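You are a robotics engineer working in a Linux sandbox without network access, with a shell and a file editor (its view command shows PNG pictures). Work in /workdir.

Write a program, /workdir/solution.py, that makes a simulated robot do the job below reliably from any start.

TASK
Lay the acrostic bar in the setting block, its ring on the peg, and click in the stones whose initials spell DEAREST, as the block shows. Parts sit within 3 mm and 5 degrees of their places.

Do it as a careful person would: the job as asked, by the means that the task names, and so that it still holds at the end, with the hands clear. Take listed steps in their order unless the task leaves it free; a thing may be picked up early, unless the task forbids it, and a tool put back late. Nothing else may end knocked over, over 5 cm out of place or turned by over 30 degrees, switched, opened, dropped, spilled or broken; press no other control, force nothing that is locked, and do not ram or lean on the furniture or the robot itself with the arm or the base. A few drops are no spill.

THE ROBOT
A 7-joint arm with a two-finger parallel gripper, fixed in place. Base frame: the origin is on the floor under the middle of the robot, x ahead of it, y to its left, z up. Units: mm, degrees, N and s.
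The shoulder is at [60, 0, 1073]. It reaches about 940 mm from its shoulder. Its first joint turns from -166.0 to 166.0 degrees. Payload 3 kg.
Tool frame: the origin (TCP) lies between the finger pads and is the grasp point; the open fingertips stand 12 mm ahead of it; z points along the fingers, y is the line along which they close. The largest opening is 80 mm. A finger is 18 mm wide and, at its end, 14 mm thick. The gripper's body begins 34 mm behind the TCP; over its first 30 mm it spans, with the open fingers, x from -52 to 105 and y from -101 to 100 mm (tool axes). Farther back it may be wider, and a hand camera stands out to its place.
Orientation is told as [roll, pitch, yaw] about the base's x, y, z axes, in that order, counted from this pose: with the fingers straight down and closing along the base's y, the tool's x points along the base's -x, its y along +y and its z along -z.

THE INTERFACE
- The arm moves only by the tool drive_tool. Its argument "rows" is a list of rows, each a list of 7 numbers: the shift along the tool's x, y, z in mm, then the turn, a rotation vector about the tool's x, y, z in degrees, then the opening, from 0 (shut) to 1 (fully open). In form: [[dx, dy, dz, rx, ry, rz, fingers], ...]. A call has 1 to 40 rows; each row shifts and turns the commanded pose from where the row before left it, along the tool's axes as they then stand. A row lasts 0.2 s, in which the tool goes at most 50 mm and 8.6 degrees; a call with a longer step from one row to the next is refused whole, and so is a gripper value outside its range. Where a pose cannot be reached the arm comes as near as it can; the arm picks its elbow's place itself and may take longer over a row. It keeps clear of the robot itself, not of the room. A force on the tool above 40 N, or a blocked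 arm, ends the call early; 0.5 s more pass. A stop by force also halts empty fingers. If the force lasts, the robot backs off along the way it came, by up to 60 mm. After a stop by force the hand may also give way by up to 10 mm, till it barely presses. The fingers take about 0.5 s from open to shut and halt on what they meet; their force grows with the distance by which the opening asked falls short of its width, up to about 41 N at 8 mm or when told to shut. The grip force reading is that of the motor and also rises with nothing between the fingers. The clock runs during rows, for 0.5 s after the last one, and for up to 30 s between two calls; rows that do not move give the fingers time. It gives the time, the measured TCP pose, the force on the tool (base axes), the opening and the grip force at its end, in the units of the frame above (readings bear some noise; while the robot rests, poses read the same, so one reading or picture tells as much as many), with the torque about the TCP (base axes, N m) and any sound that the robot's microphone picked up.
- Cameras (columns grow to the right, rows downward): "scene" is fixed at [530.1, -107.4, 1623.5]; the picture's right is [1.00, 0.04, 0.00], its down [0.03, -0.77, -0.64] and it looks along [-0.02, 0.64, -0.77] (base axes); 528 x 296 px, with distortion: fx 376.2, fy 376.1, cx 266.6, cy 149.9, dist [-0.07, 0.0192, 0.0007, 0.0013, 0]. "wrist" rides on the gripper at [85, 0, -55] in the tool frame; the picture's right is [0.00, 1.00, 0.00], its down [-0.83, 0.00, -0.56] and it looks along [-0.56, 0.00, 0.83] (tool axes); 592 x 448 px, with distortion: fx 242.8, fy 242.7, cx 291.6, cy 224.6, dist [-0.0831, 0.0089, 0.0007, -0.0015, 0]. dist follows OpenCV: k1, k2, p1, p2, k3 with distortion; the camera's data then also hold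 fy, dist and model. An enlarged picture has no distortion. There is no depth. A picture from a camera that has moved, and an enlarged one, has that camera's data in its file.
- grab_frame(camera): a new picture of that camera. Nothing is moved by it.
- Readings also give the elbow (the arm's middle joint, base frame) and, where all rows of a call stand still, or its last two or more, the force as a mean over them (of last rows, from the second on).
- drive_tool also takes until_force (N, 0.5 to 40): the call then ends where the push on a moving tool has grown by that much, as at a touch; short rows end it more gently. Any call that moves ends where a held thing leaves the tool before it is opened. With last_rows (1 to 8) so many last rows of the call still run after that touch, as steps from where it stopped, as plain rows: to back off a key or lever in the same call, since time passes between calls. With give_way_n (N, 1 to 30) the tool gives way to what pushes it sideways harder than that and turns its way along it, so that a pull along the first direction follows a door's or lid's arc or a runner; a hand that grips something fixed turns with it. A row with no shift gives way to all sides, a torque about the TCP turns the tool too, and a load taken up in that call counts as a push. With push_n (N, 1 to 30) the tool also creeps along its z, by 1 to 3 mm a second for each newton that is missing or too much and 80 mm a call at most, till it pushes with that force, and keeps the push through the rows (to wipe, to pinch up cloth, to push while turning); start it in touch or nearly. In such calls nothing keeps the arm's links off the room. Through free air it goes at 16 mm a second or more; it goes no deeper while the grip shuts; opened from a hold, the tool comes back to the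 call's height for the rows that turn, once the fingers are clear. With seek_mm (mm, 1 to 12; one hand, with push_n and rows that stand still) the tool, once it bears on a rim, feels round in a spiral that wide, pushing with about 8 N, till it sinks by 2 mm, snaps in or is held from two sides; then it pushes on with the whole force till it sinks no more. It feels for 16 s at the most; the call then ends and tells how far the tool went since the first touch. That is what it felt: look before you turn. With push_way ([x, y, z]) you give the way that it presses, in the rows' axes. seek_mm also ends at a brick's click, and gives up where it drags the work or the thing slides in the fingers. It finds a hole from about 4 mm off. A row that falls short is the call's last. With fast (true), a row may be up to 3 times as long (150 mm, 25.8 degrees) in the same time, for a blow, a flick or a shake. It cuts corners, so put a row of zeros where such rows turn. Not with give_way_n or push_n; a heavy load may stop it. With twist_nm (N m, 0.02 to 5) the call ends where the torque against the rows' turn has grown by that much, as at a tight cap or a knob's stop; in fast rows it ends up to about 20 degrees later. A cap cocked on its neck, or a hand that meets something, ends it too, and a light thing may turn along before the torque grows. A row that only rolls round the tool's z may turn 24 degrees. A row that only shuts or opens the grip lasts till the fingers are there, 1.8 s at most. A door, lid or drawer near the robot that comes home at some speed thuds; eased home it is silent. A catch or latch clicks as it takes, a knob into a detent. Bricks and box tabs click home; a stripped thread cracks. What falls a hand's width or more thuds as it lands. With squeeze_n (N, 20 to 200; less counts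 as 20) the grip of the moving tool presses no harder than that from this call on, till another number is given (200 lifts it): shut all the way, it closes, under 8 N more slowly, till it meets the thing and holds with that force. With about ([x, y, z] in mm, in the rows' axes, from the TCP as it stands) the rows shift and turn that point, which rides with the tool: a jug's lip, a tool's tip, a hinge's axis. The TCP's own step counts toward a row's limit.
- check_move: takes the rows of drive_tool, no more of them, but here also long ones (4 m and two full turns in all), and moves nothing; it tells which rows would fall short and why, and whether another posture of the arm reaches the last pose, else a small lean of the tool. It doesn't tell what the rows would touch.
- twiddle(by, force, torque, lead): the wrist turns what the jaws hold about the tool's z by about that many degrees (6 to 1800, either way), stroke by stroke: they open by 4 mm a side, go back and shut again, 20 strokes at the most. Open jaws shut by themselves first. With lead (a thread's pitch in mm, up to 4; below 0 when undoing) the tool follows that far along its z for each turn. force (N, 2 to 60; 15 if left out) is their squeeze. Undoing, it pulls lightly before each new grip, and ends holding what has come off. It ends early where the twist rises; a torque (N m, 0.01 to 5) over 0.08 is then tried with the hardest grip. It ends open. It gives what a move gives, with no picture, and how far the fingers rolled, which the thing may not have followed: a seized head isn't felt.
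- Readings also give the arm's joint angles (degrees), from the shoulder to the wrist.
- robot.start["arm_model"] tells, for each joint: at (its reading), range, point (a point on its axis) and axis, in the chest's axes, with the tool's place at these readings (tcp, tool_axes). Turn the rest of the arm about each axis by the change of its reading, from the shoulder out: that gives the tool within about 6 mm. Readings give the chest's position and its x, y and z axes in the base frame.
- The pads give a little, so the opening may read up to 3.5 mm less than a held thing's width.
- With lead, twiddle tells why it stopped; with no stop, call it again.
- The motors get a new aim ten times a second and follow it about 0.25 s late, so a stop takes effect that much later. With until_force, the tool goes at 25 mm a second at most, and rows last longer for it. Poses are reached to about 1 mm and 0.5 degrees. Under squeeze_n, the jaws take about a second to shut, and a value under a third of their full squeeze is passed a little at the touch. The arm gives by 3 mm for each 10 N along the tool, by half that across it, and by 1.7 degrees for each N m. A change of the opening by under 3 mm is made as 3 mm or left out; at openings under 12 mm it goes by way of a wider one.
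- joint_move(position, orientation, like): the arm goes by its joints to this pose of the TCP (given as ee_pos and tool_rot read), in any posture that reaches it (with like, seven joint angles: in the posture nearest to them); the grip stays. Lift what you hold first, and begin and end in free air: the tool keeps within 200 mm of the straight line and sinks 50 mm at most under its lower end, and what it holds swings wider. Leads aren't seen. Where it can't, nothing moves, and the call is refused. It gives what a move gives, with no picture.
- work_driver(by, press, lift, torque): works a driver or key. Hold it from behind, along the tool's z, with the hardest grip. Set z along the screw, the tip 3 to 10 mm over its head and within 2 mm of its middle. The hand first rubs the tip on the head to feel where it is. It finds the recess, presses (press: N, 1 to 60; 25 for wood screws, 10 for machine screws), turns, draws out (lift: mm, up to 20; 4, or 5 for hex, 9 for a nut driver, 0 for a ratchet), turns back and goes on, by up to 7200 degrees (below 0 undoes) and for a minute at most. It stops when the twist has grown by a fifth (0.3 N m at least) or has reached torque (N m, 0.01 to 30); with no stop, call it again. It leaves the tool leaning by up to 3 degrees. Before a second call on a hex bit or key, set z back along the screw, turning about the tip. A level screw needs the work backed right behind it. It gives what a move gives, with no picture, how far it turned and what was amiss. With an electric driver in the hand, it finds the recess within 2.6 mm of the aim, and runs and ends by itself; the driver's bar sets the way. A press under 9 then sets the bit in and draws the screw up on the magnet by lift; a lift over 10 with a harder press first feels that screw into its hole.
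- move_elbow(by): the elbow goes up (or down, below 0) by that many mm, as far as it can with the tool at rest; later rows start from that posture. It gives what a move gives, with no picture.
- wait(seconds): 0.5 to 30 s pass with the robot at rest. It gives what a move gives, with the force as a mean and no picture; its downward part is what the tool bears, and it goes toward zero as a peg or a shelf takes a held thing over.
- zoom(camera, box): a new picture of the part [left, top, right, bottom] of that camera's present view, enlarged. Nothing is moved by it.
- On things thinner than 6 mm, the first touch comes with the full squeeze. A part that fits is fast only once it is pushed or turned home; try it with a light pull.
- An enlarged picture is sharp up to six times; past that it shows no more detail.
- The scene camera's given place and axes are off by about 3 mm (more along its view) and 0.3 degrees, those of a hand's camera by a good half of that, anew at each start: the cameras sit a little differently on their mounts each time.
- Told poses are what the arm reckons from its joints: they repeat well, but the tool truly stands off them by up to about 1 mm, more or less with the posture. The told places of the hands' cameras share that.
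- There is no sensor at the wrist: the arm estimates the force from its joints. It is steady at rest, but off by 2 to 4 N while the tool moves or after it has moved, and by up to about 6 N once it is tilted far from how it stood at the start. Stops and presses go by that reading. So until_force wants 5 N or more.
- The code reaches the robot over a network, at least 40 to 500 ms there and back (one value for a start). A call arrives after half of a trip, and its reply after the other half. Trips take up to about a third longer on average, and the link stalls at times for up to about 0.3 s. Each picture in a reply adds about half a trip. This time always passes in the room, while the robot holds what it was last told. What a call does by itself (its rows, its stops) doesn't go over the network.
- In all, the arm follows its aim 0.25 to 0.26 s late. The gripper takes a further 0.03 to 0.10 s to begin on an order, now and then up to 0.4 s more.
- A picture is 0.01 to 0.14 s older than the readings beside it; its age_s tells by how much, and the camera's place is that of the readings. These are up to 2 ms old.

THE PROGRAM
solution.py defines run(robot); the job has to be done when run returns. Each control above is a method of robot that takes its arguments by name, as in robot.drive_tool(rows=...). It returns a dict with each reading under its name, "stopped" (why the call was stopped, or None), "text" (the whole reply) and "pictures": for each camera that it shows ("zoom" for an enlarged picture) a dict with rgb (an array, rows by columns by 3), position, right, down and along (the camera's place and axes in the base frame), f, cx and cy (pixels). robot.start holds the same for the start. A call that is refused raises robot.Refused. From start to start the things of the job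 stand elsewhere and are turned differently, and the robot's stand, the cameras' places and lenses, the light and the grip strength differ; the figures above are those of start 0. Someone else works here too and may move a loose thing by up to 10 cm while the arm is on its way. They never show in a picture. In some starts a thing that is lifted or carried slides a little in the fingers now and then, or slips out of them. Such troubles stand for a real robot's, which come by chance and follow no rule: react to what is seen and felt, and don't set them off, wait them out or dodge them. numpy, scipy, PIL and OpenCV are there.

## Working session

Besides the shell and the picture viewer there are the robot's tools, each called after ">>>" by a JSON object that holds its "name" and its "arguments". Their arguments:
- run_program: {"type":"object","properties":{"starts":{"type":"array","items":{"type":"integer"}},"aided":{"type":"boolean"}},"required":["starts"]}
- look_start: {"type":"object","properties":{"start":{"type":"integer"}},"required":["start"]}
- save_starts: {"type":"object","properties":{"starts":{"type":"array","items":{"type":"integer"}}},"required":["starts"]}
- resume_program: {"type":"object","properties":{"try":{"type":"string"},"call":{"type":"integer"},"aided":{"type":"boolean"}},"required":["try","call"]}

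Start 0 reads:
t: 0.0
ee_pos: [485.0, -5.3, 1001.5]
tool_rot: [0.0, 0.1, 0.0]
wrist_force: [0.0, 0.0, 0.0]
moment: [0.0, 0.0, 0.0]
width: 80.0
grasp_force: 0.0
joint angles: [-0.3, -15.7, -0.4, 146.9, -0.1, 48.8, -0.6]
elbow: [53.9, -1.1, 1399.9]
chest position: [-0.1, 0.0, 1073.1]
chest axes: [[1.0, 0.0, 0.0], [0.0, 1.0, 0.0], [0.0, 0.0, 1.0]]
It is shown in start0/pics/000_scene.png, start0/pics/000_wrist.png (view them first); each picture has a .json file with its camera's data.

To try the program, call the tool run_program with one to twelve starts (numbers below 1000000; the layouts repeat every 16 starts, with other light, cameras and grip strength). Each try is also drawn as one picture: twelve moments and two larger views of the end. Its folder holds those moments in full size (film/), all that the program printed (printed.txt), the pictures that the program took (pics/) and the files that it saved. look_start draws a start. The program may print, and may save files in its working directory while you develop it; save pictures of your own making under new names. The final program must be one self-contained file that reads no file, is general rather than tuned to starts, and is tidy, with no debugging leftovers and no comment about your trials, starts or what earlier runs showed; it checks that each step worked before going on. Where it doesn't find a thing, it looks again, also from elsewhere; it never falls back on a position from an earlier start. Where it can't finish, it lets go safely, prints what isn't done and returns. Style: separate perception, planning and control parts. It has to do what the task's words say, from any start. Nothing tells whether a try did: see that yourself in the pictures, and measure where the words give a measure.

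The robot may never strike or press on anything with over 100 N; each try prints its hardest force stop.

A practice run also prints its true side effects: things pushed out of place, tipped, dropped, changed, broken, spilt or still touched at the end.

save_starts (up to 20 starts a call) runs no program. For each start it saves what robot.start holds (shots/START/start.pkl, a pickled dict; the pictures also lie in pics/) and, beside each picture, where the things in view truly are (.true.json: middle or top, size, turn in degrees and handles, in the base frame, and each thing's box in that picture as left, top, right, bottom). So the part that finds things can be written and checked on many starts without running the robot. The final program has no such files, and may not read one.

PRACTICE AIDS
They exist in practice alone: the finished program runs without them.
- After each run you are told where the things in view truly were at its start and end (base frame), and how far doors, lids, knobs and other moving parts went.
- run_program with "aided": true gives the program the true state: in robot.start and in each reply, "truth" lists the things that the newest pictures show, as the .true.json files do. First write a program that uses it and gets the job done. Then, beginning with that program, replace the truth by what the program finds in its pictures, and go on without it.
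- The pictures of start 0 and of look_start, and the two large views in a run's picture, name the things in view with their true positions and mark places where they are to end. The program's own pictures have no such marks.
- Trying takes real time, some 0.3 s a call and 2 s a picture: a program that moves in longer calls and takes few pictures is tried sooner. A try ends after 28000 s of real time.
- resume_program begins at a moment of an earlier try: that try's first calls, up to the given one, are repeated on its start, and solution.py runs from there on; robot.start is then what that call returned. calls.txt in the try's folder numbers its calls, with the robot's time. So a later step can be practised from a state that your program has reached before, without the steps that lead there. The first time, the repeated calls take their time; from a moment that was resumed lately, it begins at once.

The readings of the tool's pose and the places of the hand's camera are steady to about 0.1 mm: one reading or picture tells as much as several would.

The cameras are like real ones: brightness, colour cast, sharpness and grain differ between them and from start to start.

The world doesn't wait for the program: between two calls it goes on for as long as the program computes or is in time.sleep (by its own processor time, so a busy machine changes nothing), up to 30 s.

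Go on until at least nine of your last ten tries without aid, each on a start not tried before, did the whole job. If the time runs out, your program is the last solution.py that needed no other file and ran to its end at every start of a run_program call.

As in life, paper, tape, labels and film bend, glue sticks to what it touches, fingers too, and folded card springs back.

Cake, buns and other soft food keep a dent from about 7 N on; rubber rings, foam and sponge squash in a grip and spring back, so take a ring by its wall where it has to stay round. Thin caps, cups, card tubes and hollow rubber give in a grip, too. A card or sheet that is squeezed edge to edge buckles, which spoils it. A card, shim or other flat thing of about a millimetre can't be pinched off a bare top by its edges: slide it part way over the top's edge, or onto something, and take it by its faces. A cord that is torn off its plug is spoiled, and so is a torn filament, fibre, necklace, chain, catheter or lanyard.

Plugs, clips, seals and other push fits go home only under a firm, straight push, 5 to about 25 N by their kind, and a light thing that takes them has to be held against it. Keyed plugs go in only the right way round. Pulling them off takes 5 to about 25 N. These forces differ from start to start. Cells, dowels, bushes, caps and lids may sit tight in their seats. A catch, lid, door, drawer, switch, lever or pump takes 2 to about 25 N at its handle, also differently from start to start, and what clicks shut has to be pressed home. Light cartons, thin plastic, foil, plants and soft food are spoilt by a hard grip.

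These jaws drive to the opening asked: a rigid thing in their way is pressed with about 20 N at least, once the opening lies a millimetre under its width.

```bash
cd /workdir; ls -laR . | head -50; cat start0/pics/*.json; nproc; free -g; python3 -c "import cv2, scipy, numpy, sys; print(cv2.__version__, scipy.__version__, numpy.__version__, sys.version)"
```

```text
.:
total 16
drwxr-xr-x  4 agent agent 4096 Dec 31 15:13 .
drwxr-xr-x 22 root  root  4096 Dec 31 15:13 ..
drwxr-xr-x  2 agent agent 4096 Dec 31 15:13 pics
drwxr-xr-x  3 agent agent 4096 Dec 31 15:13 start0

./pics:
total 8
drwxr-xr-x 2 agent agent 4096 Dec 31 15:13 .
drwxr-xr-x 4 agent agent 4096 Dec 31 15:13 ..

./start0:
total 12
drwxr-xr-x 3 agent agent 4096 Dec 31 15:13 .
drwxr-xr-x 4 agent agent 4096 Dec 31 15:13 ..
drwxr-xr-x 2 agent agent 4096 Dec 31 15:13 pics

./start0/pics:
total 688
drwxr-xr-x 2 agent agent   4096 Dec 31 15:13 .
drwxr-xr-x 3 agent agent   4096 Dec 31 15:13 ..
-rw-r--r-- 1 agent agent    271 Jan  1  1970 000_scene.json
-rw-r--r-- 1 agent agent 281746 Jan  1  1970 000_scene.png
-rw-r--r-- 1 agent agent    271 Jan  1  1970 000_wrist.json
-rw-r--r-- 1 agent agent 404947 Jan  1  1970 000_wrist.png
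{"position": [530.1, -107.4, 1623.5], "right": [0.9993, 0.0361, 0.0], "down": [0.0277, -0.768, -0.6399], "along": [-0.0231, 0.6395, -0.7685], "f": 376.2, "cx": 266.6, "cy": 149.9, "fy": 376.1, "dist": [-0.07, 0.0192, 0.0007, 0.0013, 0], "model": "radial", "age_s": 0.048}{"position": [400.0, -5.2, 1056.7], "right": [0.0015, 1.0, 0.001], "down": [0.8273, -0.0018, 0.5618], "along": [0.5618, -0.0001, -0.8273], "f": 242.8, "cx": 291.6, "cy": 224.6, "fy": 242.7, "dist": [-0.0831, 0.0089, 0.0007, -0.0015, 0], "model": "radial", "age_s": 0.021}2
               total        used        free      shared  buff/cache   available
Mem:               3           0           3           0           0           3
Swap:              0           0           0
4.12.0 1.16.1 2.3.5 3.13.15 (main, Aug  5 2026, 12:25:43) [GCC 15.3.0]
```

View /workdir/start0/pics/000_scene.png

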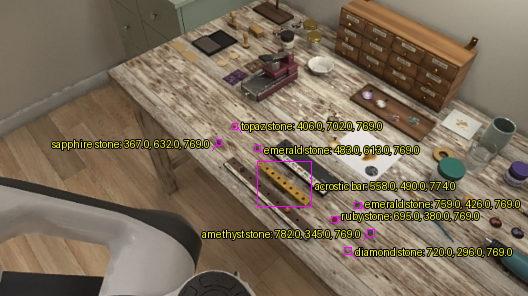

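View /workdir/start0/pics/000_wrist.png

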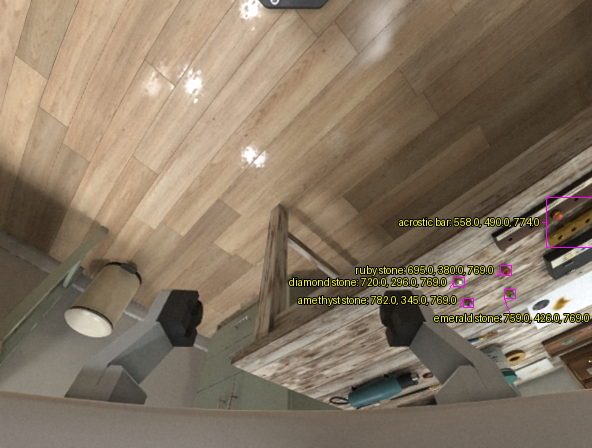

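>>> {"name": "save_starts", "arguments": {"starts": [0,1,2,3,4,5,6,7,8,9,10,11,12,13,14,15]}}

```text
shots/0: start.pkl, pics/000_scene.true.json, pics/000_wrist.true.json
shots/1: start.pkl, pics/000_scene.true.json, pics/000_wrist.true.json
shots/2: start.pkl, pics/000_scene.true.json, pics/000_wrist.true.json
shots/3: start.pkl, pics/000_scene.true.json, pics/000_wrist.true.json
shots/4: start.pkl, pics/000_scene.true.json, pics/000_wrist.true.json
shots/5: start.pkl, pics/000_scene.true.json, pics/000_wrist.true.json
shots/6: start.pkl, pics/000_scene.true.json, pics/000_wrist.true.json
shots/7: start.pkl, pics/000_scene.true.json, pics/000_wrist.true.json
shots/8: start.pkl, pics/000_scene.true.json, pics/000_wrist.true.json
shots/9: start.pkl, pics/000_scene.true.json, pics/000_wrist.true.json
shots/10: start.pkl, pics/000_scene.true.json, pics/000_wrist.true.json
shots/11: start.pkl, pics/000_scene.true.json, pics/000_wrist.true.json
shots/12: start.pkl, pics/000_scene.true.json, pics/000_wrist.true.json
shots/13: start.pkl, pics/000_scene.true.json, pics/000_wrist.true.json
shots/14: start.pkl, pics/000_scene.true.json, pics/000_wrist.true.json
shots/15: start.pkl, pics/000_scene.true.json, pics/000_wrist.true.json
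```

>>> {"name": "look_start", "arguments": {"start": 1}}

```text
t: 0.0
ee_pos: [401.3, 231.3, 1073.1]
tool_rot: [0.0, 0.0, 0.1]
wrist_force: [0.0, 0.0, 0.0]
moment: [0.0, 0.0, 0.0]
width: 79.9
grasp_force: 0.1
joint angles: [33.7, -23.6, 0.3, 142.9, 0.1, 60.8, 33.9]
elbow: [17.1, -27.9, 1396.0]
chest position: [0.1, 0.1, 1072.8]
chest axes: [[1.0, 0.0004, 0.0], [-0.0004, 1.0, 0.0], [0.0, 0.0, 1.0]]
pictures: runs/002_start1/pics/000_scene.png, runs/002_start1/pics/000_wrist.png
```

```bash
cd /workdir; ls -R shots/0 runs; cat shots/0/pics/000_scene.true.json; echo; cat shots/0/pics/000_wrist.true.json; python3 -c "
import pickle
d=pickle.load(open('shots/0/start.pkl','rb'))
for k,v in d.items():
    if k!='pictures': print(k,':',v)
for k,v in d['pictures'].items():
    print(k,{a:(b if a!='rgb' else b.shape) for a,b in v.items()})
"
```

```text
runs:
002_start1

runs/002_start1:
pics

runs/002_start1/pics:
000_scene.json
000_scene.png
000_wrist.json
000_wrist.png

shots/0:
pics
start.pkl

shots/0/pics:
000_scene.json
000_scene.png
000_scene.true.json
000_wrist.json
000_wrist.png
000_wrist.true.json
{"time_s": 0.0, "things": [{"name": "acrostic bar", "centre": [558.0, 490.0, 774.0], "size": [190.0, 24.0, 6.0], "yaw": -44.0, "tilt": 0, "foot_top_z": [771.0, 777.0], "box": [257, 161, 311, 206]}, {"name": "sapphire stone", "centre": [367.0, 632.0, 769.0], "size": [15.0, 15.0, 17.0], "yaw": 108.0, "tilt": 0, "foot_top_z": [760.0, 777.0], "box": [216, 139, 221, 145]}, {"name": "emerald stone", "centre": [483.0, 613.0, 769.0], "size": [15.0, 15.0, 17.0], "yaw": 119.0, "tilt": 0, "foot_top_z": [760.0, 777.0], "box": [255, 145, 260, 151]}, {"name": "ruby stone", "centre": [695.0, 380.0, 769.0], "size": [15.0, 15.0, 17.0], "yaw": 138.0, "tilt": 0, "foot_top_z": [760.0, 777.0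], "box": [331, 216, 337, 222]}, {"name": "topaz stone", "centre": [406.0, 702.0, 769.0], "size": [15.0, 15.0, 17.0], "yaw": 84.0, "tilt": 0, "foot_top_z": [760.0, 777.0], "box": [232, 123, 237, 129]}, {"name": "diamond stone", "centre": [720.0, 296.0, 769.0], "size": [15.0, 15.0, 17.0], "yaw": 155.0, "tilt": 0, "foot_top_z": [760.0, 777.0], "box": [344, 247, 351, 254]}, {"name": "emerald stone", "centre": [759.0, 426.0, 769.0], "size": [15.0, 15.0, 17.0], "yaw": 170.0, "tilt": 0, "foot_top_z": [760.0, 777.0], "box": [354, 202, 361, 208]}, {"name": "amethyst stone", "centre": [782.0, 345.0, 769.0], "size": [15.0, 15.0, 17.0], "yaw": 49.0, "tilt": 0, "foot_top_z": [760.0, 777.0], "box": [367, 229, 374, 236]}]}
{"time_s": 0.0, "things": [{"name": "acrostic bar", "centre": [558.0, 490.0, 774.0], "size": [190.0, 24.0, 6.0], "yaw": -44.0, "tilt": 0, "foot_top_z": [771.0, 777.0], "box": [546, 197, 609, 247]}, {"name": "sapphire stone", "centre": [367.0, 632.0, 769.0], "size": [15.0, 15.0, 17.0], "yaw": 108.0, "tilt": 0, "foot_top_z": [760.0, 777.0]}, {"name": "emerald stone", "centre": [483.0, 613.0, 769.0], "size": [15.0, 15.0, 17.0], "yaw": 119.0, "tilt": 0, "foot_top_z": [760.0, 777.0]}, {"name": "ruby stone", "centre": [695.0, 380.0, 769.0], "size": [15.0, 15.0, 17.0], "yaw": 138.0, "tilt": 0, "foot_top_z": [760.0, 777.0], "box": [500, 265, 511, 275]}, {"name": "topaz stone", "centre": [406.0, 702.0, 769.0], "size": [15.0, 15.0, 17.0], "yaw": 84.0, "tilt": 0, "foot_top_z": [760.0, 777.0]}, {"name": "diamond stone", "centre": [720.0, 296.0, 769.0], "size": [15.0, 15.0, 17.0], "yaw": 155.0, "tilt": 0, "foot_top_z": [760.0, 777.0], "box": [453, 277, 464, 286]}, {"name": "emerald stone", "centre": [759.0, 426.0, 769.0], "size": [15.0, 15.0, 17.0], "yaw": 170.0, "tilt": 0, "foot_top_z":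 [760.0, 777.0], "box": [504, 289, 515, 298]}, {"name": "amethyst stone", "centre": [782.0, 345.0, 769.0], "size": [15.0, 15.0, 17.0], "yaw": 49.0, "tilt": 0, "foot_top_z": [760.0, 777.0], "box": [463, 298, 473, 307]}]}stopped : None
text : t: 0.0
ee_pos: [485.0, -5.3, 1001.5]
tool_rot: [0.0, 0.1, 0.0]
wrist_force: [0.0, 0.0, 0.0]
moment: [0.0, 0.0, 0.0]
width: 80.0
grasp_force: 0.0
joint angles: [-0.3, -15.7, -0.4, 146.9, -0.1, 48.8, -0.6]
elbow: [53.9, -1.1, 1399.9]
chest position: [-0.1, 0.0, 1073.1]
chest axes: [[1.0, 0.0, 0.0], [0.0, 1.0, 0.0], [0.0, 0.0, 1.0]]
t : 0.0
ee_pos : [485.0, -5.3, 1001.5]
tool_rot : [0.0, 0.1, 0.0]
wrist_force : [0.0, 0.0, 0.0]
moment : [0.0, 0.0, 0.0]
width : 80.0
grasp_force : 0.0
joint angles : [-0.3, -15.7, -0.4, 146.9, -0.1, 48.8, -0.6]
elbow : [53.9, -1.1, 1399.9]
chest position : [-0.1, 0.0, 1073.1]
chest axes : [[1.0, 0.0, 0.0], [0.0, 1.0, 0.0], [0.0, 0.0, 1.0]]
arm_model : {'at': [-0.31, -15.68, -0.4, 146.92, -0.15, 48.82, -0.58], 'range': [[-164.0, 164.0], [-99.0, 99.0], [-164.0, 164.0], [6.0, 174.0], [-164.0, 164.0], [-33.0, 179.0], [-209.0, 119.0]], 'point': [[60.0, 0.0, 0.0], [60.0, 0.0, 0.0], [-25.4, 0.5, 304.2], [54.0, -0.5, 326.5], [397.1, -4.3, 135.5], [397.1, -4.3, 135.5], [485.0, -5.3, 28.4]], 'axis': [[0.0, 0.0, 1.0], [0.0054, 1.0, 0.0], [-0.2703, 0.0015, 0.9628], [0.0121, 0.9999, 0.0019], [0.752, -0.0079, -0.6591], [0.0104, 0.9999, -0.0001], [-0.001, 0.0, -1.0]], 'slides': [False, False, False, False, False, False, False], 'tcp': [484.9, -5.3, -71.6], 'tool_axes': [[-1.0, 0.0004, 0.001], [0.0004, 1.0, 0.0], [-0.001, 0.0, -1.0]]}
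scene {'position': array([ 530.1, -107.4, 1623.5]), 'right': array([0.9993, 0.0361, 0.    ]), 'down': array([ 0.0277, -0.768 , -0.6399]), 'along': array([-0.0231,  0.6395, -0.7685]), 'f': 376.2, 'cx': 266.6, 'cy': 149.9, 'fy': 376.1, 'dist': array([-0.07  ,  0.0192,  0.0007,  0.0013,  0.    ]), 'model': 'radial', 'age_s': 0.048, 'rgb': (296, 528, 3)}
wrist {'position': array([ 400. ,   -5.2, 1056.7]), 'right': array([0.0015, 1.    , 0.001 ]), 'down': array([ 0.8273, -0.0018,  0.5618]), 'along': array([ 5.618e-01, -1.000e-04, -8.273e-01]), 'f': 242.8, 'cx': 291.6, 'cy': 224.6, 'fy': 242.7, 'dist': array([-0.0831,  0.0089,  0.0007, -0.0015,  0.    ]), 'model': 'radial', 'age_s': 0.021, 'rgb': (448, 592, 3)}
```

View /workdir/runs/002_start1/pics/000_scene.png

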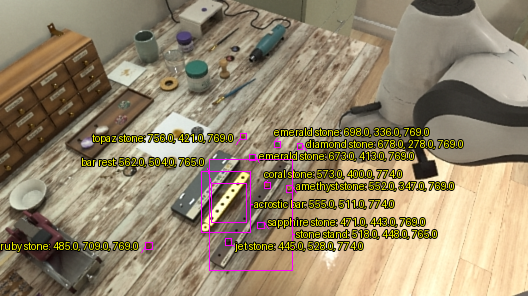

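View /workdir/runs/002_start1/pics/000_wrist.png

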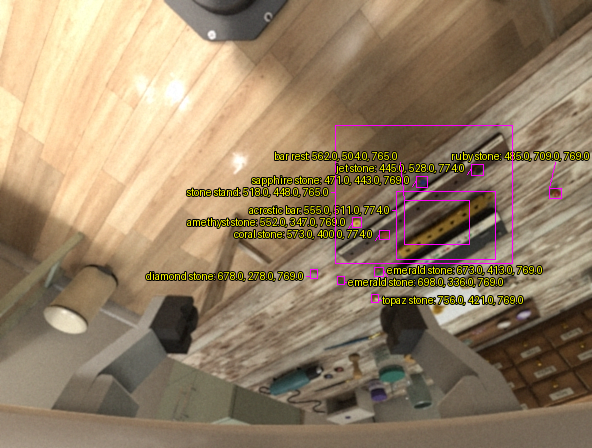

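```bash
cd /workdir; python3 -c "
import json,pickle
for s in range(16):
    d=pickle.load(open(f'shots/{s}/start.pkl','rb'))
    p=d['pictures']['scene']
    print('== start',s,d['ee_pos'],d['tool_rot'],'scene',p['position'],p['along'],p['f'],p['rgb'].shape, d['pictures']['wrist']['f'],d['pictures']['wrist']['rgb'].shape, d['chest position'])
    t=json.load(open(f'shots/{s}/pics/000_scene.true.json'))
    for th in t['things']:
        print('   ',th['name'],th['centre'],th['size'],th['yaw'],th.get('foot_top_z'),th.get('box'),{k:v for k,v in th.items() if k not in('name','centre','size','yaw','tilt','foot_top_z','box')})
"
```

```text
== start 0 [485.0, -5.3, 1001.5] [0.0, 0.1, 0.0] scene [ 530.1 -107.4 1623.5] [-0.0231  0.6395 -0.7685] 376.2 (296, 528, 3) 242.8 (448, 592, 3) [-0.1, 0.0, 1073.1]
    acrostic bar [558.0, 490.0, 774.0] [190.0, 24.0, 6.0] -44.0 [771.0, 777.0] [257, 161, 311, 206] {}
    sapphire stone [367.0, 632.0, 769.0] [15.0, 15.0, 17.0] 108.0 [760.0, 777.0] [216, 139, 221, 145] {}
    emerald stone [483.0, 613.0, 769.0] [15.0, 15.0, 17.0] 119.0 [760.0, 777.0] [255, 145, 260, 151] {}
    ruby stone [695.0, 380.0, 769.0] [15.0, 15.0, 17.0] 138.0 [760.0, 777.0] [331, 216, 337, 222] {}
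    topaz stone [406.0, 702.0, 769.0] [15.0, 15.0, 17.0] 84.0 [760.0, 777.0] [232, 123, 237, 129] {}
    diamond stone [720.0, 296.0, 769.0] [15.0, 15.0, 17.0] 155.0 [760.0, 777.0] [344, 247, 351, 254] {}
    emerald stone [759.0, 426.0, 769.0] [15.0, 15.0, 17.0] 170.0 [760.0, 777.0] [354, 202, 361, 208] {}
    amethyst stone [782.0, 345.0, 769.0] [15.0, 15.0, 17.0] 49.0 [760.0, 777.0] [367, 229, 374, 236] {}
== start 1 [401.3, 231.3, 1073.1] [0.0, 0.0, 0.1] scene [  61.4  538.7 1585.1] [ 0.5995 -0.1602 -0.7842] 376.2 (296, 528, 3) 242.8 (448, 592, 3) [0.1, 0.1, 1072.8]
    acrostic bar [555.0, 511.0, 774.0] [190.0, 24.0, 6.0] -46.0 [771.0, 777.0] [201, 171, 250, 232] {}
    sapphire stone [471.0, 443.0, 769.0] [15.0, 15.0, 17.0] 79.0 [760.0, 777.0] [257, 222, 264, 228] {}
    emerald stone [673.0, 413.0, 769.0] [15.0, 15.0, 17.0] 2.0 [760.0, 777.0] [249, 154, 255, 160] {}
    ruby stone [485.0, 709.0, 769.0] [15.0, 15.0, 17.0] -152.0 [760.0, 777.0] [145, 242, 152, 249] {}
    topaz stone [756.0, 421.0, 769.0] [15.0, 15.0, 17.0] -109.0 [760.0, 777.0] [240, 133, 246, 139] {}
    diamond stone [678.0, 278.0, 769.0] [15.0, 15.0, 17.0] -109.0 [760.0, 777.0] [297, 143, 302, 149] {}
    emerald stone [698.0, 336.0, 769.0] [15.0, 15.0, 17.0] -106.0 [760.0, 777.0] [274, 141, 280, 147] {}
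    amethyst stone [552.0, 347.0, 769.0] [15.0, 15.0, 17.0] -12.0 [760.0, 777.0] [286, 185, 292, 192] {}
    coral stone [573.0, 400.0, 774.0] [15.0, 15.0, 17.0] -45.0 [765.0, 782.0] [264, 182, 270, 188] {}
    stone stand [518.0, 448.0, 765.0] [328.0, 40.0, 10.0] -45.0 [760.0, 770.0] [209, 159, 292, 270] {}
    jet stone [445.0, 528.0, 774.0] [15.0, 15.0, 17.0] -45.0 [765.0, 782.0] [225, 238, 231, 245] {}
    bar rest [562.0, 504.0, 765.0] [130.0, 24.0, 11.0] -46.0 [760.0, 771.0] [211, 183, 246, 222] {}
== start 2 [505.3, 191.2, 1087.8] [0.0, 0.0, 0.0] scene [1134.4  603.4 1341.6] [-0.7743 -0.2217 -0.5927] 359.1 (296, 528, 3) 242.8 (448, 592, 3) [0.0, -0.1, 1072.9]
    acrostic bar [621.0, 433.0, 774.0] [190.0, 24.0, 6.0] -51.0 [771.0, 777.0] [211, 199, 295, 231] {}
    sapphire stone [464.0, 605.0, 769.0] [15.0, 15.0, 17.0] -29.0 [760.0, 777.0] [339, 178, 346, 186] {}
    emerald stone [521.0, 646.0, 769.0] [15.0, 15.0, 17.0] -108.0 [760.0, 777.0] [354, 198, 362, 205] {}
    ruby stone [669.0, 238.0, 769.0] [15.0, 15.0, 17.0] 141.0 [760.0, 777.0] [161, 208, 168, 215] {}
    topaz stone [494.0, 536.0, 769.0] [15.0, 15.0, 17.0] -59.0 [760.0, 777.0] [309, 182, 315, 188] {}
    diamond stone [516.0, 598.0, 769.0] [15.0, 15.0, 17.0] -70.0 [760.0, 777.0] [334, 193, 341, 199] {}
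    emerald stone [762.0, 335.0, 769.0] [15.0, 15.0, 17.0] -50.0 [760.0, 777.0] [182, 251, 190, 260] {}
    amethyst stone [723.0, 300.0, 769.0] [15.0, 15.0, 17.0] -124.0 [760.0, 777.0] [175, 232, 183, 241] {}
    coral stone [608.0, 365.0, 774.0] [15.0, 15.0, 17.0] -45.0 [765.0, 782.0] [225, 199, 232, 206] {}
    stone stand [554.0, 412.0, 765.0] [328.0, 40.0, 10.0] -45.0 [760.0, 770.0] [185, 165, 318, 227] {}
    bar rest [627.0, 426.0, 765.0] [130.0, 24.0, 11.0] -51.0 [760.0, 771.0] [224, 210, 280, 231] {}
    jet stone [481.0, 492.0, 774.0] [15.0, 15.0, 17.0] -45.0 [765.0, 782.0] [292, 173, 299, 180] {}
== start 3 [403.3, 388.2, 1041.9] [0.0, 0.0, 0.0] scene [ 751.  1030.1 1380.6] [-0.2228 -0.7422 -0.632 ] 376.2 (296, 528, 3) 242.8 (448, 592, 3) [-0.1, -0.1, 1073.0]
    acrostic bar [631.0, 475.0, 774.0] [190.0, 24.0, 6.0] -44.0 [771.0, 777.0] [206, 183, 285, 219] {}
    sapphire stone [452.0, 631.0, 769.0] [15.0, 15.0, 17.0] 165.0 [760.0, 777.0] [348, 234, 357, 243] {}
    emerald stone [533.0, 634.0, 769.0] [15.0, 15.0, 17.0] 24.0 [760.0, 777.0] [311, 245, 319, 254] {}
    ruby stone [543.0, 431.0, 769.0] [15.0, 15.0, 17.0] -69.0 [760.0, 777.0] [274, 177, 281, 185] {}
    topaz stone [522.0, 582.0, 769.0] [15.0, 15.0, 17.0] 177.0 [760.0, 777.0] [307, 224, 314, 232] {}
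    diamond stone [419.0, 576.0, 769.0] [15.0, 15.0, 17.0] -50.0 [760.0, 777.0] [351, 211, 359, 219] {}
    emerald stone [730.0, 402.0, 769.0] [15.0, 15.0, 17.0] -170.0 [760.0, 777.0] [192, 185, 199, 193] {}
    amethyst stone [819.0, 329.0, 769.0] [15.0, 15.0, 17.0] -169.0 [760.0, 777.0] [151, 172, 158, 179] {}
    jet stone [516.0, 528.0, 774.0] [15.0, 15.0, 17.0] -45.0 [765.0, 782.0] [300, 203, 308, 211] {}
    stone stand [589.0, 448.0, 765.0] [328.0, 40.0, 10.0] -45.0 [760.0, 770.0] [197, 162, 332, 225] {}
    coral stone [643.0, 400.0, 774.0] [15.0, 15.0, 17.0] -45.0 [765.0, 782.0] [229, 176, 236, 182] {}
    bar rest [638.0, 469.0, 765.0] [130.0, 24.0, 11.0] -44.0 [760.0, 771.0] [215, 195, 270, 217] {}
    setting block [689.0, 548.0, 773.0] [212.0, 70.0, 27.0] -45.0 [760.0, 787.0] [174, 202, 281, 271] {}
== start 4 [387.6, 135.4, 1090.1] [0.0, 0.0, 0.0] scene [ 906.2  377.5 1455.3] [-0.655  -0.0239 -0.7552] 374.2 (296, 528, 3) 242.8 (448, 592, 3) [0.0, -0.1, 1073.0]
    acrostic bar [377.0, 536.0, 774.0] [190.0, 24.0, 6.0] -44.0 [771.0, 777.0] [308, 150, 365, 201] {}
    sapphire stone [281.0, 647.0, 769.0] [15.0, 15.0, 17.0] 17.0 [760.0, 777.0] [376, 141, 383, 148] {}
    emerald stone [475.0, 424.0, 769.0] [15.0, 15.0, 17.0] -69.0 [760.0, 777.0] [288, 205, 295, 213] {}
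    ruby stone [521.0, 412.0, 769.0] [15.0, 15.0, 17.0] 52.0 [760.0, 777.0] [283, 224, 290, 232] {}
    topaz stone [495.0, 298.0, 769.0] [15.0, 15.0, 17.0] 20.0 [760.0, 777.0] [228, 211, 236, 220] {}
    diamond stone [240.0, 691.0, 769.0] [15.0, 15.0, 17.0] 71.0 [760.0, 777.0] [392, 130, 398, 136] {}
    emerald stone [581.0, 355.0, 769.0] [15.0, 15.0, 17.0] 73.0 [760.0, 777.0] [253, 250, 261, 259] {}
    amethyst stone [534.0, 333.0, 769.0] [15.0, 15.0, 17.0] -168.0 [760.0, 777.0] [244, 228, 251, 237] {}
    coral stone [431.0, 400.0, 774.0] [15.0, 15.0, 17.0] -45.0 [765.0, 782.0] [277, 187, 285, 194] {}
== start 5 [374.1, 287.2, 1069.1] [0.0, 0.0, 0.1] scene [ 960.8  755.5 1362.1] [-0.598  -0.5374 -0.5946] 376.2 (296, 528, 3) 242.8 (448, 592, 3) [-0.0, -0.0, 1072.8]
    acrostic bar [540.0, 388.0, 774.0] [190.0, 24.0, 6.0] -44.0 [771.0, 777.0] [223, 209, 314, 223] {}
    sapphire stone [453.0, 496.0, 769.0] [15.0, 15.0, 17.0] -42.0 [760.0, 777.0] [331, 216, 338, 224] {}
    emerald stone [711.0, 324.0, 769.0] [15.0, 15.0, 17.0] -110.0 [760.0, 777.0] [181, 244, 189, 253] {}
    ruby stone [728.0, 250.0, 769.0] [15.0, 15.0, 17.0] 146.0 [760.0, 777.0] [151, 230, 160, 238] {}
    topaz stone [389.0, 561.0, 769.0] [15.0, 15.0, 17.0] 6.0 [760.0, 777.0] [373, 214, 381, 222] {}
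    diamond stone [303.0, 544.0, 769.0] [15.0, 15.0, 17.0] -79.0 [760.0, 777.0] [385, 190, 392, 198] {}
    emerald stone [683.0, 169.0, 769.0] [15.0, 15.0, 17.0] -6.0 [760.0, 777.0] [148, 199, 155, 207] {}
    amethyst stone [614.0, 274.0, 769.0] [15.0, 15.0, 17.0] 37.0 [760.0, 777.0] [203, 205, 210, 213] {}
    jet stone [410.0, 422.0, 774.0] [15.0, 15.0, 17.0] -45.0 [765.0, 782.0] [314, 187, 321, 195] {}
    stone stand [483.0, 342.0, 765.0] [328.0, 40.0, 10.0] -45.0 [760.0, 770.0] [197, 185, 343, 204] {}
    coral stone [537.0, 294.0, 774.0] [15.0, 15.0, 17.0] -45.0 [765.0, 782.0] [235, 190, 242, 198] {}
    bar rest [547.0, 381.0, 765.0] [130.0, 24.0, 11.0] -44.0 [760.0, 771.0] [233, 215, 295, 226] {}
    setting block [583.0, 442.0, 773.0] [212.0, 70.0, 27.0] -45.0 [760.0, 787.0] [220, 225, 331, 262] {}
== start 6 [367.6, 316.5, 1046.5] [0.0, 0.0, 0.0] scene [ 960.9  863.9 1396.1] [-0.4839 -0.5916 -0.6449] 368.0 (296, 528, 3) 242.8 (448, 592, 3) [0.1, -0.0, 1073.1]
    acrostic bar [603.0, 434.0, 774.0] [190.0, 24.0, 6.0] -43.0 [771.0, 777.0] [226, 195, 311, 209] {}
    sapphire stone [562.0, 570.0, 769.0] [15.0, 15.0, 17.0] 104.0 [760.0, 777.0] [320, 227, 328, 236] {}
    emerald stone [606.0, 321.0, 768.0] [15.0, 15.0, 17.0] 7.0 [754.0, 781.0] [235, 174, 241, 179] {}
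    ruby stone [526.0, 533.0, 769.0] [15.0, 15.0, 17.0] -48.0 [760.0, 777.0] [320, 209, 327, 216] {}
    topaz stone [561.0, 655.0, 769.0] [15.0, 15.0, 17.0] -166.0 [760.0, 777.0] [351, 253, 360, 263] {}
    diamond stone [834.0, 314.0, 769.0] [15.0, 15.0, 17.0] 129.0 [760.0, 777.0] [147, 218, 156, 226] {}
    emerald stone [706.0, 360.0, 769.0] [15.0, 15.0, 17.0] -103.0 [760.0, 777.0] [209, 203, 215, 210] {}
    amethyst stone [749.0, 230.0, 769.0] [15.0, 15.0, 17.0] 20.0 [760.0, 777.0] [165, 180, 171, 186] {}
    jet stone [516.0, 457.0, 774.0] [15.0, 15.0, 17.0] -45.0 [765.0, 782.0] [300, 187, 307, 193] {}
    stone stand [589.0, 377.0, 765.0] [328.0, 40.0, 10.0] -45.0 [760.0, 770.0] [188, 175, 327, 200] {}
    coral stone [643.0, 330.0, 774.0] [15.0, 15.0, 17.0] -45.0 [765.0, 782.0] [224, 181, 231, 188] {}
    bar rest [610.0, 428.0, 765.0] [130.0, 24.0, 11.0] -43.0 [760.0, 771.0] [236, 200, 293, 211] {}
== start 7 [379.4, 27.7, 1078.3] [0.0, 0.0, 0.0] scene [ 705.7 1197.2 1265.6] [-0.1786 -0.8699 -0.4597] 329.1 (296, 528, 3) 242.8 (448, 592, 3) [0.1, 0.0, 1072.9]
    acrostic bar [570.0, 573.0, 774.0] [190.0, 24.0, 6.0] -47.0 [771.0, 777.0] [236, 191, 305, 225] {}
    sapphire stone [391.0, 733.0, 769.0] [15.0, 15.0, 17.0] 19.0 [760.0, 777.0] [364, 241, 372, 248] {}
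    emerald stone [696.0, 450.0, 769.0] [15.0, 15.0, 17.0] -50.0 [760.0, 777.0] [211, 184, 217, 190] {}
    ruby stone [828.0, 441.0, 769.0] [15.0, 15.0, 17.0] -159.0 [760.0, 777.0] [160, 188, 167, 194] {}
    topaz stone [721.0, 370.0, 769.0] [15.0, 15.0, 17.0] 21.0 [760.0, 777.0] [201, 170, 206, 176] {}
    diamond stone [425.0, 553.0, 769.0] [15.0, 15.0, 17.0] 58.0 [760.0, 777.0] [320, 195, 326, 201] {}
    emerald stone [721.0, 516.0, 769.0] [15.0, 15.0, 17.0] -60.0 [760.0, 777.0] [202, 200, 209, 207] {}
    amethyst stone [520.0, 751.0, 769.0] [15.0, 15.0, 17.0] -47.0 [760.0, 777.0] [309, 256, 316, 265] {}
== start 8 [433.0, 218.5, 1013.1] [0.0, 0.1, 0.0] scene [-327.9  489.3 1339.2] [ 0.8717 -0.0237 -0.4895] 376.2 (296, 528, 3) 242.8 (448, 592, 3) [0.1, -0.0, 1073.2]
    acrostic bar [496.0, 579.0, 774.0] [190.0, 24.0, 6.0] -46.0 [771.0, 777.0] [194, 167, 254, 200] {}
    sapphire stone [280.0, 711.0, 769.0] [15.0, 15.0, 17.0] 139.0 [760.0, 777.0] [152, 239, 160, 246] {}
    emerald stone [267.0, 663.0, 769.0] [15.0, 15.0, 17.0] -43.0 [760.0, 777.0] [173, 242, 181, 251] {}
    ruby stone [680.0, 448.0, 769.0] [15.0, 15.0, 17.0] 95.0 [760.0, 777.0] None {}
    topaz stone [609.0, 447.0, 769.0] [15.0, 15.0, 17.0] -175.0 [760.0, 777.0] [270, 159, 275, 165] {}
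    diamond stone [400.0, 739.0, 769.0] [15.0, 15.0, 17.0] 127.0 [760.0, 777.0] [153, 204, 160, 212] {}
    emerald stone [424.0, 469.0, 769.0] [15.0, 15.0, 17.0] -5.0 [760.0, 777.0] [264, 197, 270, 205] {}
    amethyst stone [340.0, 715.0, 769.0] [15.0, 15.0, 17.0] -166.0 [760.0, 777.0] [157, 220, 164, 228] {}
    coral stone [502.0, 471.0, 774.0] [15.0, 15.0, 17.0] -45.0 [765.0, 782.0] [262, 178, 268, 184] {}
    stone stand [448.0, 518.0, 765.0] [328.0, 40.0, 10.0] -45.0 [760.0, 770.0] [190, 167, 295, 233] {}
    bar rest [503.0, 572.0, 765.0] [130.0, 24.0, 11.0] -46.0 [760.0, 771.0] [209, 176, 249, 198] {}
== start 9 [350.8, 334.3, 1083.3] [-0.1, 0.1, 0.0] scene [ 710.4 1041.3 1366.2] [-0.2899 -0.7613 -0.58  ] 376.2 (296, 528, 3) 242.8 (448, 592, 3) [-0.2, -0.1, 1073.1]
    acrostic bar [550.0, 505.0, 774.0] [190.0, 24.0, 6.0] -37.0 [771.0, 777.0] [204, 210, 291, 235] {}
    sapphire stone [462.0, 593.0, 769.0] [15.0, 15.0, 17.0] 160.0 [760.0, 777.0] [299, 239, 307, 247] {}
    emerald stone [391.0, 651.0, 769.0] [15.0, 15.0, 17.0] 57.0 [760.0, 777.0] [343, 249, 351, 259] {}
    ruby stone [570.0, 346.0, 769.0] [15.0, 15.0, 17.0] -133.0 [760.0, 777.0] [215, 177, 222, 184] {}
    topaz stone [730.0, 436.0, 769.0] [15.0, 15.0, 17.0] 81.0 [760.0, 777.0] [154, 219, 161, 228] {}
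    diamond stone [762.0, 412.0, 769.0] [15.0, 15.0, 17.0] 177.0 [760.0, 777.0] [138, 216, 146, 224] {}
    emerald stone [705.0, 284.0, 769.0] [15.0, 15.0, 17.0] 149.0 [760.0, 777.0] [156, 175, 163, 182] {}
    amethyst stone [669.0, 368.0, 769.0] [15.0, 15.0, 17.0] -120.0 [760.0, 777.0] [176, 193, 183, 200] {}
    jet stone [445.0, 528.0, 774.0] [15.0, 15.0, 17.0] -45.0 [765.0, 782.0] [293, 213, 300, 221] {}
    stone stand [518.0, 448.0, 765.0] [328.0, 40.0, 10.0] -45.0 [760.0, 770.0] [187, 179, 325, 234] {}
    coral stone [573.0, 400.0, 774.0] [15.0, 15.0, 17.0] -45.0 [765.0, 782.0] [220, 190, 226, 198] {}
    bar rest [558.0, 500.0, 765.0] [130.0, 24.0, 11.0] -37.0 [760.0, 771.0] [213, 217, 272, 237] {}
== start 10 [434.4, 211.7, 1066.0] [0.0, 0.0, 0.0] scene [ 848.   863.9 1326. ] [-0.5168 -0.6417 -0.5666] 376.2 (296, 528, 3) 242.8 (448, 592, 3) [0.1, 0.0, 1073.0]
    acrostic bar [524.0, 381.0, 774.0] [190.0, 24.0, 6.0] -46.0 [771.0, 777.0] [196, 203, 287, 219] {}
    sapphire stone [673.0, 239.0, 769.0] [15.0, 15.0, 17.0] 25.0 [760.0, 777.0] [144, 202, 151, 210] {}
    emerald stone [577.0, 235.0, 769.0] [15.0, 15.0, 17.0] 154.0 [760.0, 777.0] [182, 184, 189, 192] {}
    ruby stone [390.0, 556.0, 769.0] [15.0, 15.0, 17.0] 61.0 [760.0, 777.0] [343, 227, 352, 236] {}
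    topaz stone [419.0, 615.0, 769.0] [15.0, 15.0, 17.0] -144.0 [760.0, 777.0] [357, 252, 366, 261] {}
    diamond stone [390.0, 372.0, 769.0] [15.0, 15.0, 17.0] -164.0 [760.0, 777.0] [284, 182, 291, 189] {}
    emerald stone [623.0, 263.0, 769.0] [15.0, 15.0, 17.0] 23.0 [760.0, 777.0] [170, 198, 177, 206] {}
    amethyst stone [541.0, 219.0, 769.0] [15.0, 15.0, 17.0] -140.0 [760.0, 777.0] [192, 175, 199, 181] {}
    coral stone [502.0, 330.0, 774.0] [15.0, 15.0, 17.0] -45.0 [765.0, 782.0] [233, 190, 240, 198] {}
    stone stand [447.0, 377.0, 765.0] [328.0, 40.0, 10.0] -45.0 [760.0, 770.0] [194, 185, 344, 211] {}
    bar rest [531.0, 374.0, 765.0] [130.0, 24.0, 11.0] -46.0 [760.0, 771.0] [206, 210, 268, 222] {}
    jet stone [375.0, 457.0, 774.0] [15.0, 15.0, 17.0] -45.0 [765.0, 782.0] [314, 196, 321, 204] {}
    setting block [548.0, 478.0, 773.0] [212.0, 70.0, 27.0] -45.0 [760.0, 787.0] [203, 226, 318, 268] {}
== start 11 [288.7, 353.4, 1017.8] [-0.1, 0.0, 0.2] scene [ 316.2  910.4 1467.2] [ 0.2231 -0.6055 -0.7639] 350.4 (296, 528, 3) 242.8 (448, 592, 3) [-0.3, -0.1, 1072.9]
    acrostic bar [586.0, 467.0, 774.0] [190.0, 24.0, 6.0] -51.0 [771.0, 777.0] [212, 145, 238, 207] {}
    sapphire stone [571.0, 354.0, 769.0] [15.0, 15.0, 17.0] 98.0 [760.0, 777.0] [245, 141, 251, 147] {}
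    emerald stone [740.0, 387.0, 769.0] [15.0, 15.0, 17.0] 118.0 [760.0, 777.0] [183, 134, 189, 140] {}
    ruby stone [530.0, 592.0, 769.0] [15.0, 15.0, 17.0] -53.0 [760.0, 777.0] [221, 221, 228, 229] {}
    topaz stone [567.0, 631.0, 769.0] [15.0, 15.0, 17.0] -45.0 [760.0, 777.0] [199, 231, 206, 239] {}
    diamond stone [737.0, 272.0, 769.0] [15.0, 15.0, 17.0] -133.0 [760.0, 777.0] [204, 106, 209, 112] {}
    emerald stone [470.0, 652.0, 769.0] [15.0, 15.0, 17.0] -4.0 [760.0, 777.0] [235, 254, 243, 263] {}
    amethyst stone [501.0, 410.0, 769.0] [15.0, 15.0, 17.0] -128.0 [760.0, 777.0] [262, 164, 268, 171] {}
    jet stone [481.0, 492.0, 774.0] [15.0, 15.0, 17.0] -45.0 [765.0, 782.0] [258, 192, 265, 199] {}
    stone stand [554.0, 412.0, 765.0] [328.0, 40.0, 10.0] -45.0 [760.0, 770.0] [217, 118, 282, 219] {}
    coral stone [608.0, 365.0, 774.0] [15.0, 15.0, 17.0] -45.0 [765.0, 782.0] [231, 140, 237, 146] {}
    bar rest [592.0, 459.0, 765.0] [130.0, 24.0, 11.0] -51.0 [760.0, 771.0] [215, 157, 232, 194] {}
== start 12 [459.7, 227.8, 1040.6] [-0.1, -0.1, 0.0] scene [ 727.3  577.2 1430. ] [-0.1619 -0.7519 -0.639 ] 376.2 (296, 528, 3) 242.8 (448, 592, 3) [0.0, -0.1, 1072.9]
    acrostic bar [753.0, -154.0, 774.0] [190.0, 24.0, 6.0] -88.0 [771.0, 777.0] [186, 147, 203, 199] {}
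    sapphire stone [739.0, 112.0, 769.0] [15.0, 15.0, 17.0] 48.0 [760.0, 777.0] [207, 254, 215, 263] {}
    emerald stone [789.0, -295.0, 769.0] [15.0, 15.0, 17.0] 41.0 [760.0, 777.0] [175, 139, 181, 144] {}
    ruby stone [626.0, -149.0, 769.0] [15.0, 15.0, 17.0] -178.0 [760.0, 777.0] [241, 164, 247, 170] {}
    topaz stone [819.0, 64.0, 769.0] [15.0, 15.0, 17.0] -156.0 [760.0, 777.0] [167, 242, 175, 251] {}
    diamond stone [726.0, -340.0, 769.0] [15.0, 15.0, 17.0] -123.0 [760.0, 777.0] [197, 127, 202, 132] {}
    emerald stone [776.0, 12.0, 769.0] [15.0, 15.0, 17.0] 168.0 [760.0, 777.0] [187, 221, 193, 228] {}
    amethyst stone [651.0, -273.0, 769.0] [15.0, 15.0, 17.0] -16.0 [760.0, 777.0] [225, 137, 231, 143] {}
    jet stone [688.0, -42.0, 774.0] [15.0, 15.0, 17.0] -90.0 [765.0, 782.0] [222, 195, 229, 203] {}
== start 13 [449.4, 137.4, 1068.1] [0.0, -0.1, 0.1] scene [1005.6  671.5 1404.5] [-0.6939 -0.2637 -0.67  ] 362.6 (296, 528, 3) 242.8 (448, 592, 3) [-0.1, -0.2, 1073.0]
    acrostic bar [418.0, 587.0, 774.0] [190.0, 24.0, 6.0] -44.0 [771.0, 777.0] [282, 171, 354, 203] {}
    sapphire stone [354.0, 490.0, 769.0] [15.0, 15.0, 17.0] 77.0 [760.0, 777.0] [286, 156, 292, 163] {}
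    emerald stone [610.0, 398.0, 769.0] [15.0, 15.0, 17.0] -44.0 [760.0, 777.0] [208, 221, 216, 229] {}
    ruby stone [423.0, 420.0, 769.0] [15.0, 15.0, 17.0] -70.0 [760.0, 777.0] [251, 167, 257, 174] {}
    topaz stone [337.0, 712.0, 769.0] [15.0, 15.0, 17.0] 107.0 [760.0, 777.0] [375, 174, 381, 181] {}
    diamond stone [262.0, 651.0, 769.0] [15.0, 15.0, 17.0] 65.0 [760.0, 777.0] [356, 149, 362, 155] {}
    emerald stone [677.0, 429.0, 769.0] [15.0, 15.0, 17.0] 78.0 [760.0, 777.0] [206, 252, 214, 260] {}
    amethyst stone [611.0, 458.0, 769.0] [15.0, 15.0, 17.0] -147.0 [760.0, 777.0] [233, 230, 240, 239] {}
    coral stone [467.0, 436.0, 774.0] [15.0, 15.0, 17.0] -45.0 [765.0, 782.0] [250, 179, 256, 186] {}
== start 14 [531.0, 20.9, 1069.5] [0.0, 0.0, 0.0] scene [1044.4  713.  1349.4] [-0.6872 -0.4267 -0.5879] 362.7 (296, 528, 3) 242.8 (448, 592, 3) [0.1, -0.0, 1073.1]
    acrostic bar [482.0, 505.0, 774.0] [190.0, 24.0, 6.0] -46.0 [771.0, 777.0] [279, 195, 361, 215] {}
    sapphire stone [603.0, 285.0, 769.0] [15.0, 15.0, 17.0] 142.0 [760.0, 777.0] [209, 197, 215, 205] {}
    emerald stone [402.0, 428.0, 769.0] [15.0, 15.0, 17.0] 141.0 [760.0, 777.0] [304, 171, 310, 178] {}
    ruby stone [676.0, 393.0, 769.0] [15.0, 15.0, 17.0] 62.0 [760.0, 777.0] [227, 238, 234, 246] {}
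    topaz stone [708.0, 315.0, 769.0] [15.0, 15.0, 17.0] 68.0 [760.0, 777.0] [188, 232, 195, 240] {}
    diamond stone [702.0, 421.0, 769.0] [15.0, 15.0, 17.0] 60.0 [760.0, 777.0] [230, 252, 238, 261] {}
    emerald stone [377.0, 607.0, 769.0] [15.0, 15.0, 17.0] 135.0 [760.0, 777.0] [376, 191, 383, 198] {}
    amethyst stone [641.0, 328.0, 769.0] [15.0, 15.0, 17.0] 18.0 [760.0, 777.0] [213, 215, 220, 222] {}
== start 15 [388.5, 236.7, 1052.2] [0.0, 0.0, 0.0] scene [-175.9  575.9 1456. ] [ 0.725  -0.1626 -0.6693] 365.1 (296, 528, 3) 242.8 (448, 592, 3) [-0.0, -0.1, 1073.1]
    acrostic bar [497.0, 503.0, 774.0] [190.0, 24.0, 6.0] -47.0 [771.0, 777.0] [212, 147, 261, 194] {}
    sapphire stone [562.0, 390.0, 768.0] [15.0, 15.0, 17.0] -89.0 [755.0, 782.0] [270, 146, 276, 152] {}
    emerald stone [343.0, 637.0, 769.0] [15.0, 15.0, 17.0] 171.0 [760.0, 777.0] [186, 224, 193, 232] {}
    ruby stone [367.0, 593.0, 769.0] [15.0, 15.0, 17.0] -50.0 [760.0, 777.0] [204, 212, 211, 220] {}
    topaz stone [636.0, 401.0, 769.0] [15.0, 15.0, 17.0] 66.0 [760.0, 777.0] [261, 130, 266, 135] {}
    diamond stone [286.0, 694.0, 769.0] [15.0, 15.0, 17.0] -39.0 [760.0, 777.0] [161, 249, 169, 257] {}
    emerald stone [598.0, 313.0, 769.0] [15.0, 15.0, 17.0] 159.0 [760.0, 777.0] [293, 134, 298, 140] {}
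    amethyst stone [474.0, 352.0, 769.0] [15.0, 15.0, 17.0] 45.0 [760.0, 777.0] [291, 165, 297, 171] {}
    coral stone [502.0, 400.0, 774.0] [15.0, 15.0, 17.0] -45.0 [765.0, 782.0] [272, 159, 277, 165] {}
    stone stand [447.0, 448.0, 765.0] [328.0, 40.0, 10.0] -45.0 [760.0, 770.0] [215, 142, 299, 232] {}
    jet stone [375.0, 528.0, 774.0] [15.0, 15.0, 17.0] -45.0 [765.0, 782.0] [232, 204, 238, 211] {}
    bar rest [503.0, 496.0, 765.0] [130.0, 24.0, 11.0] -47.0 [760.0, 771.0] [222, 158, 257, 188] {}
    setting block [548.0, 548.0, 773.0] [212.0, 70.0, 27.0] -45.0 [760.0, 787.0] [181, 133, 250, 193] {}
```

```bash
cd /workdir; mkdir -p tmp; python3 -c "
import pickle,numpy as np,cv2
ims=[]
for s in range(16):
    d=pickle.load(open(f'shots/{s}/start.pkl','rb'))
    im=d['pictures']['scene']['rgb'].copy()
    im=cv2.resize(im,(528,296))
    cv2.putText(im,str(s),(5,20),0,0.7,(255,255,0),2)
    ims.append(im)
for k in range(2):
    m=np.vstack([np.hstack(ims[k*8+i*2:k*8+i*2+2]) for i in range(4)])
    cv2.imwrite(f'tmp/scenes{k}.png',m[:,:,::-1])
"
```

```text
(no output)
```

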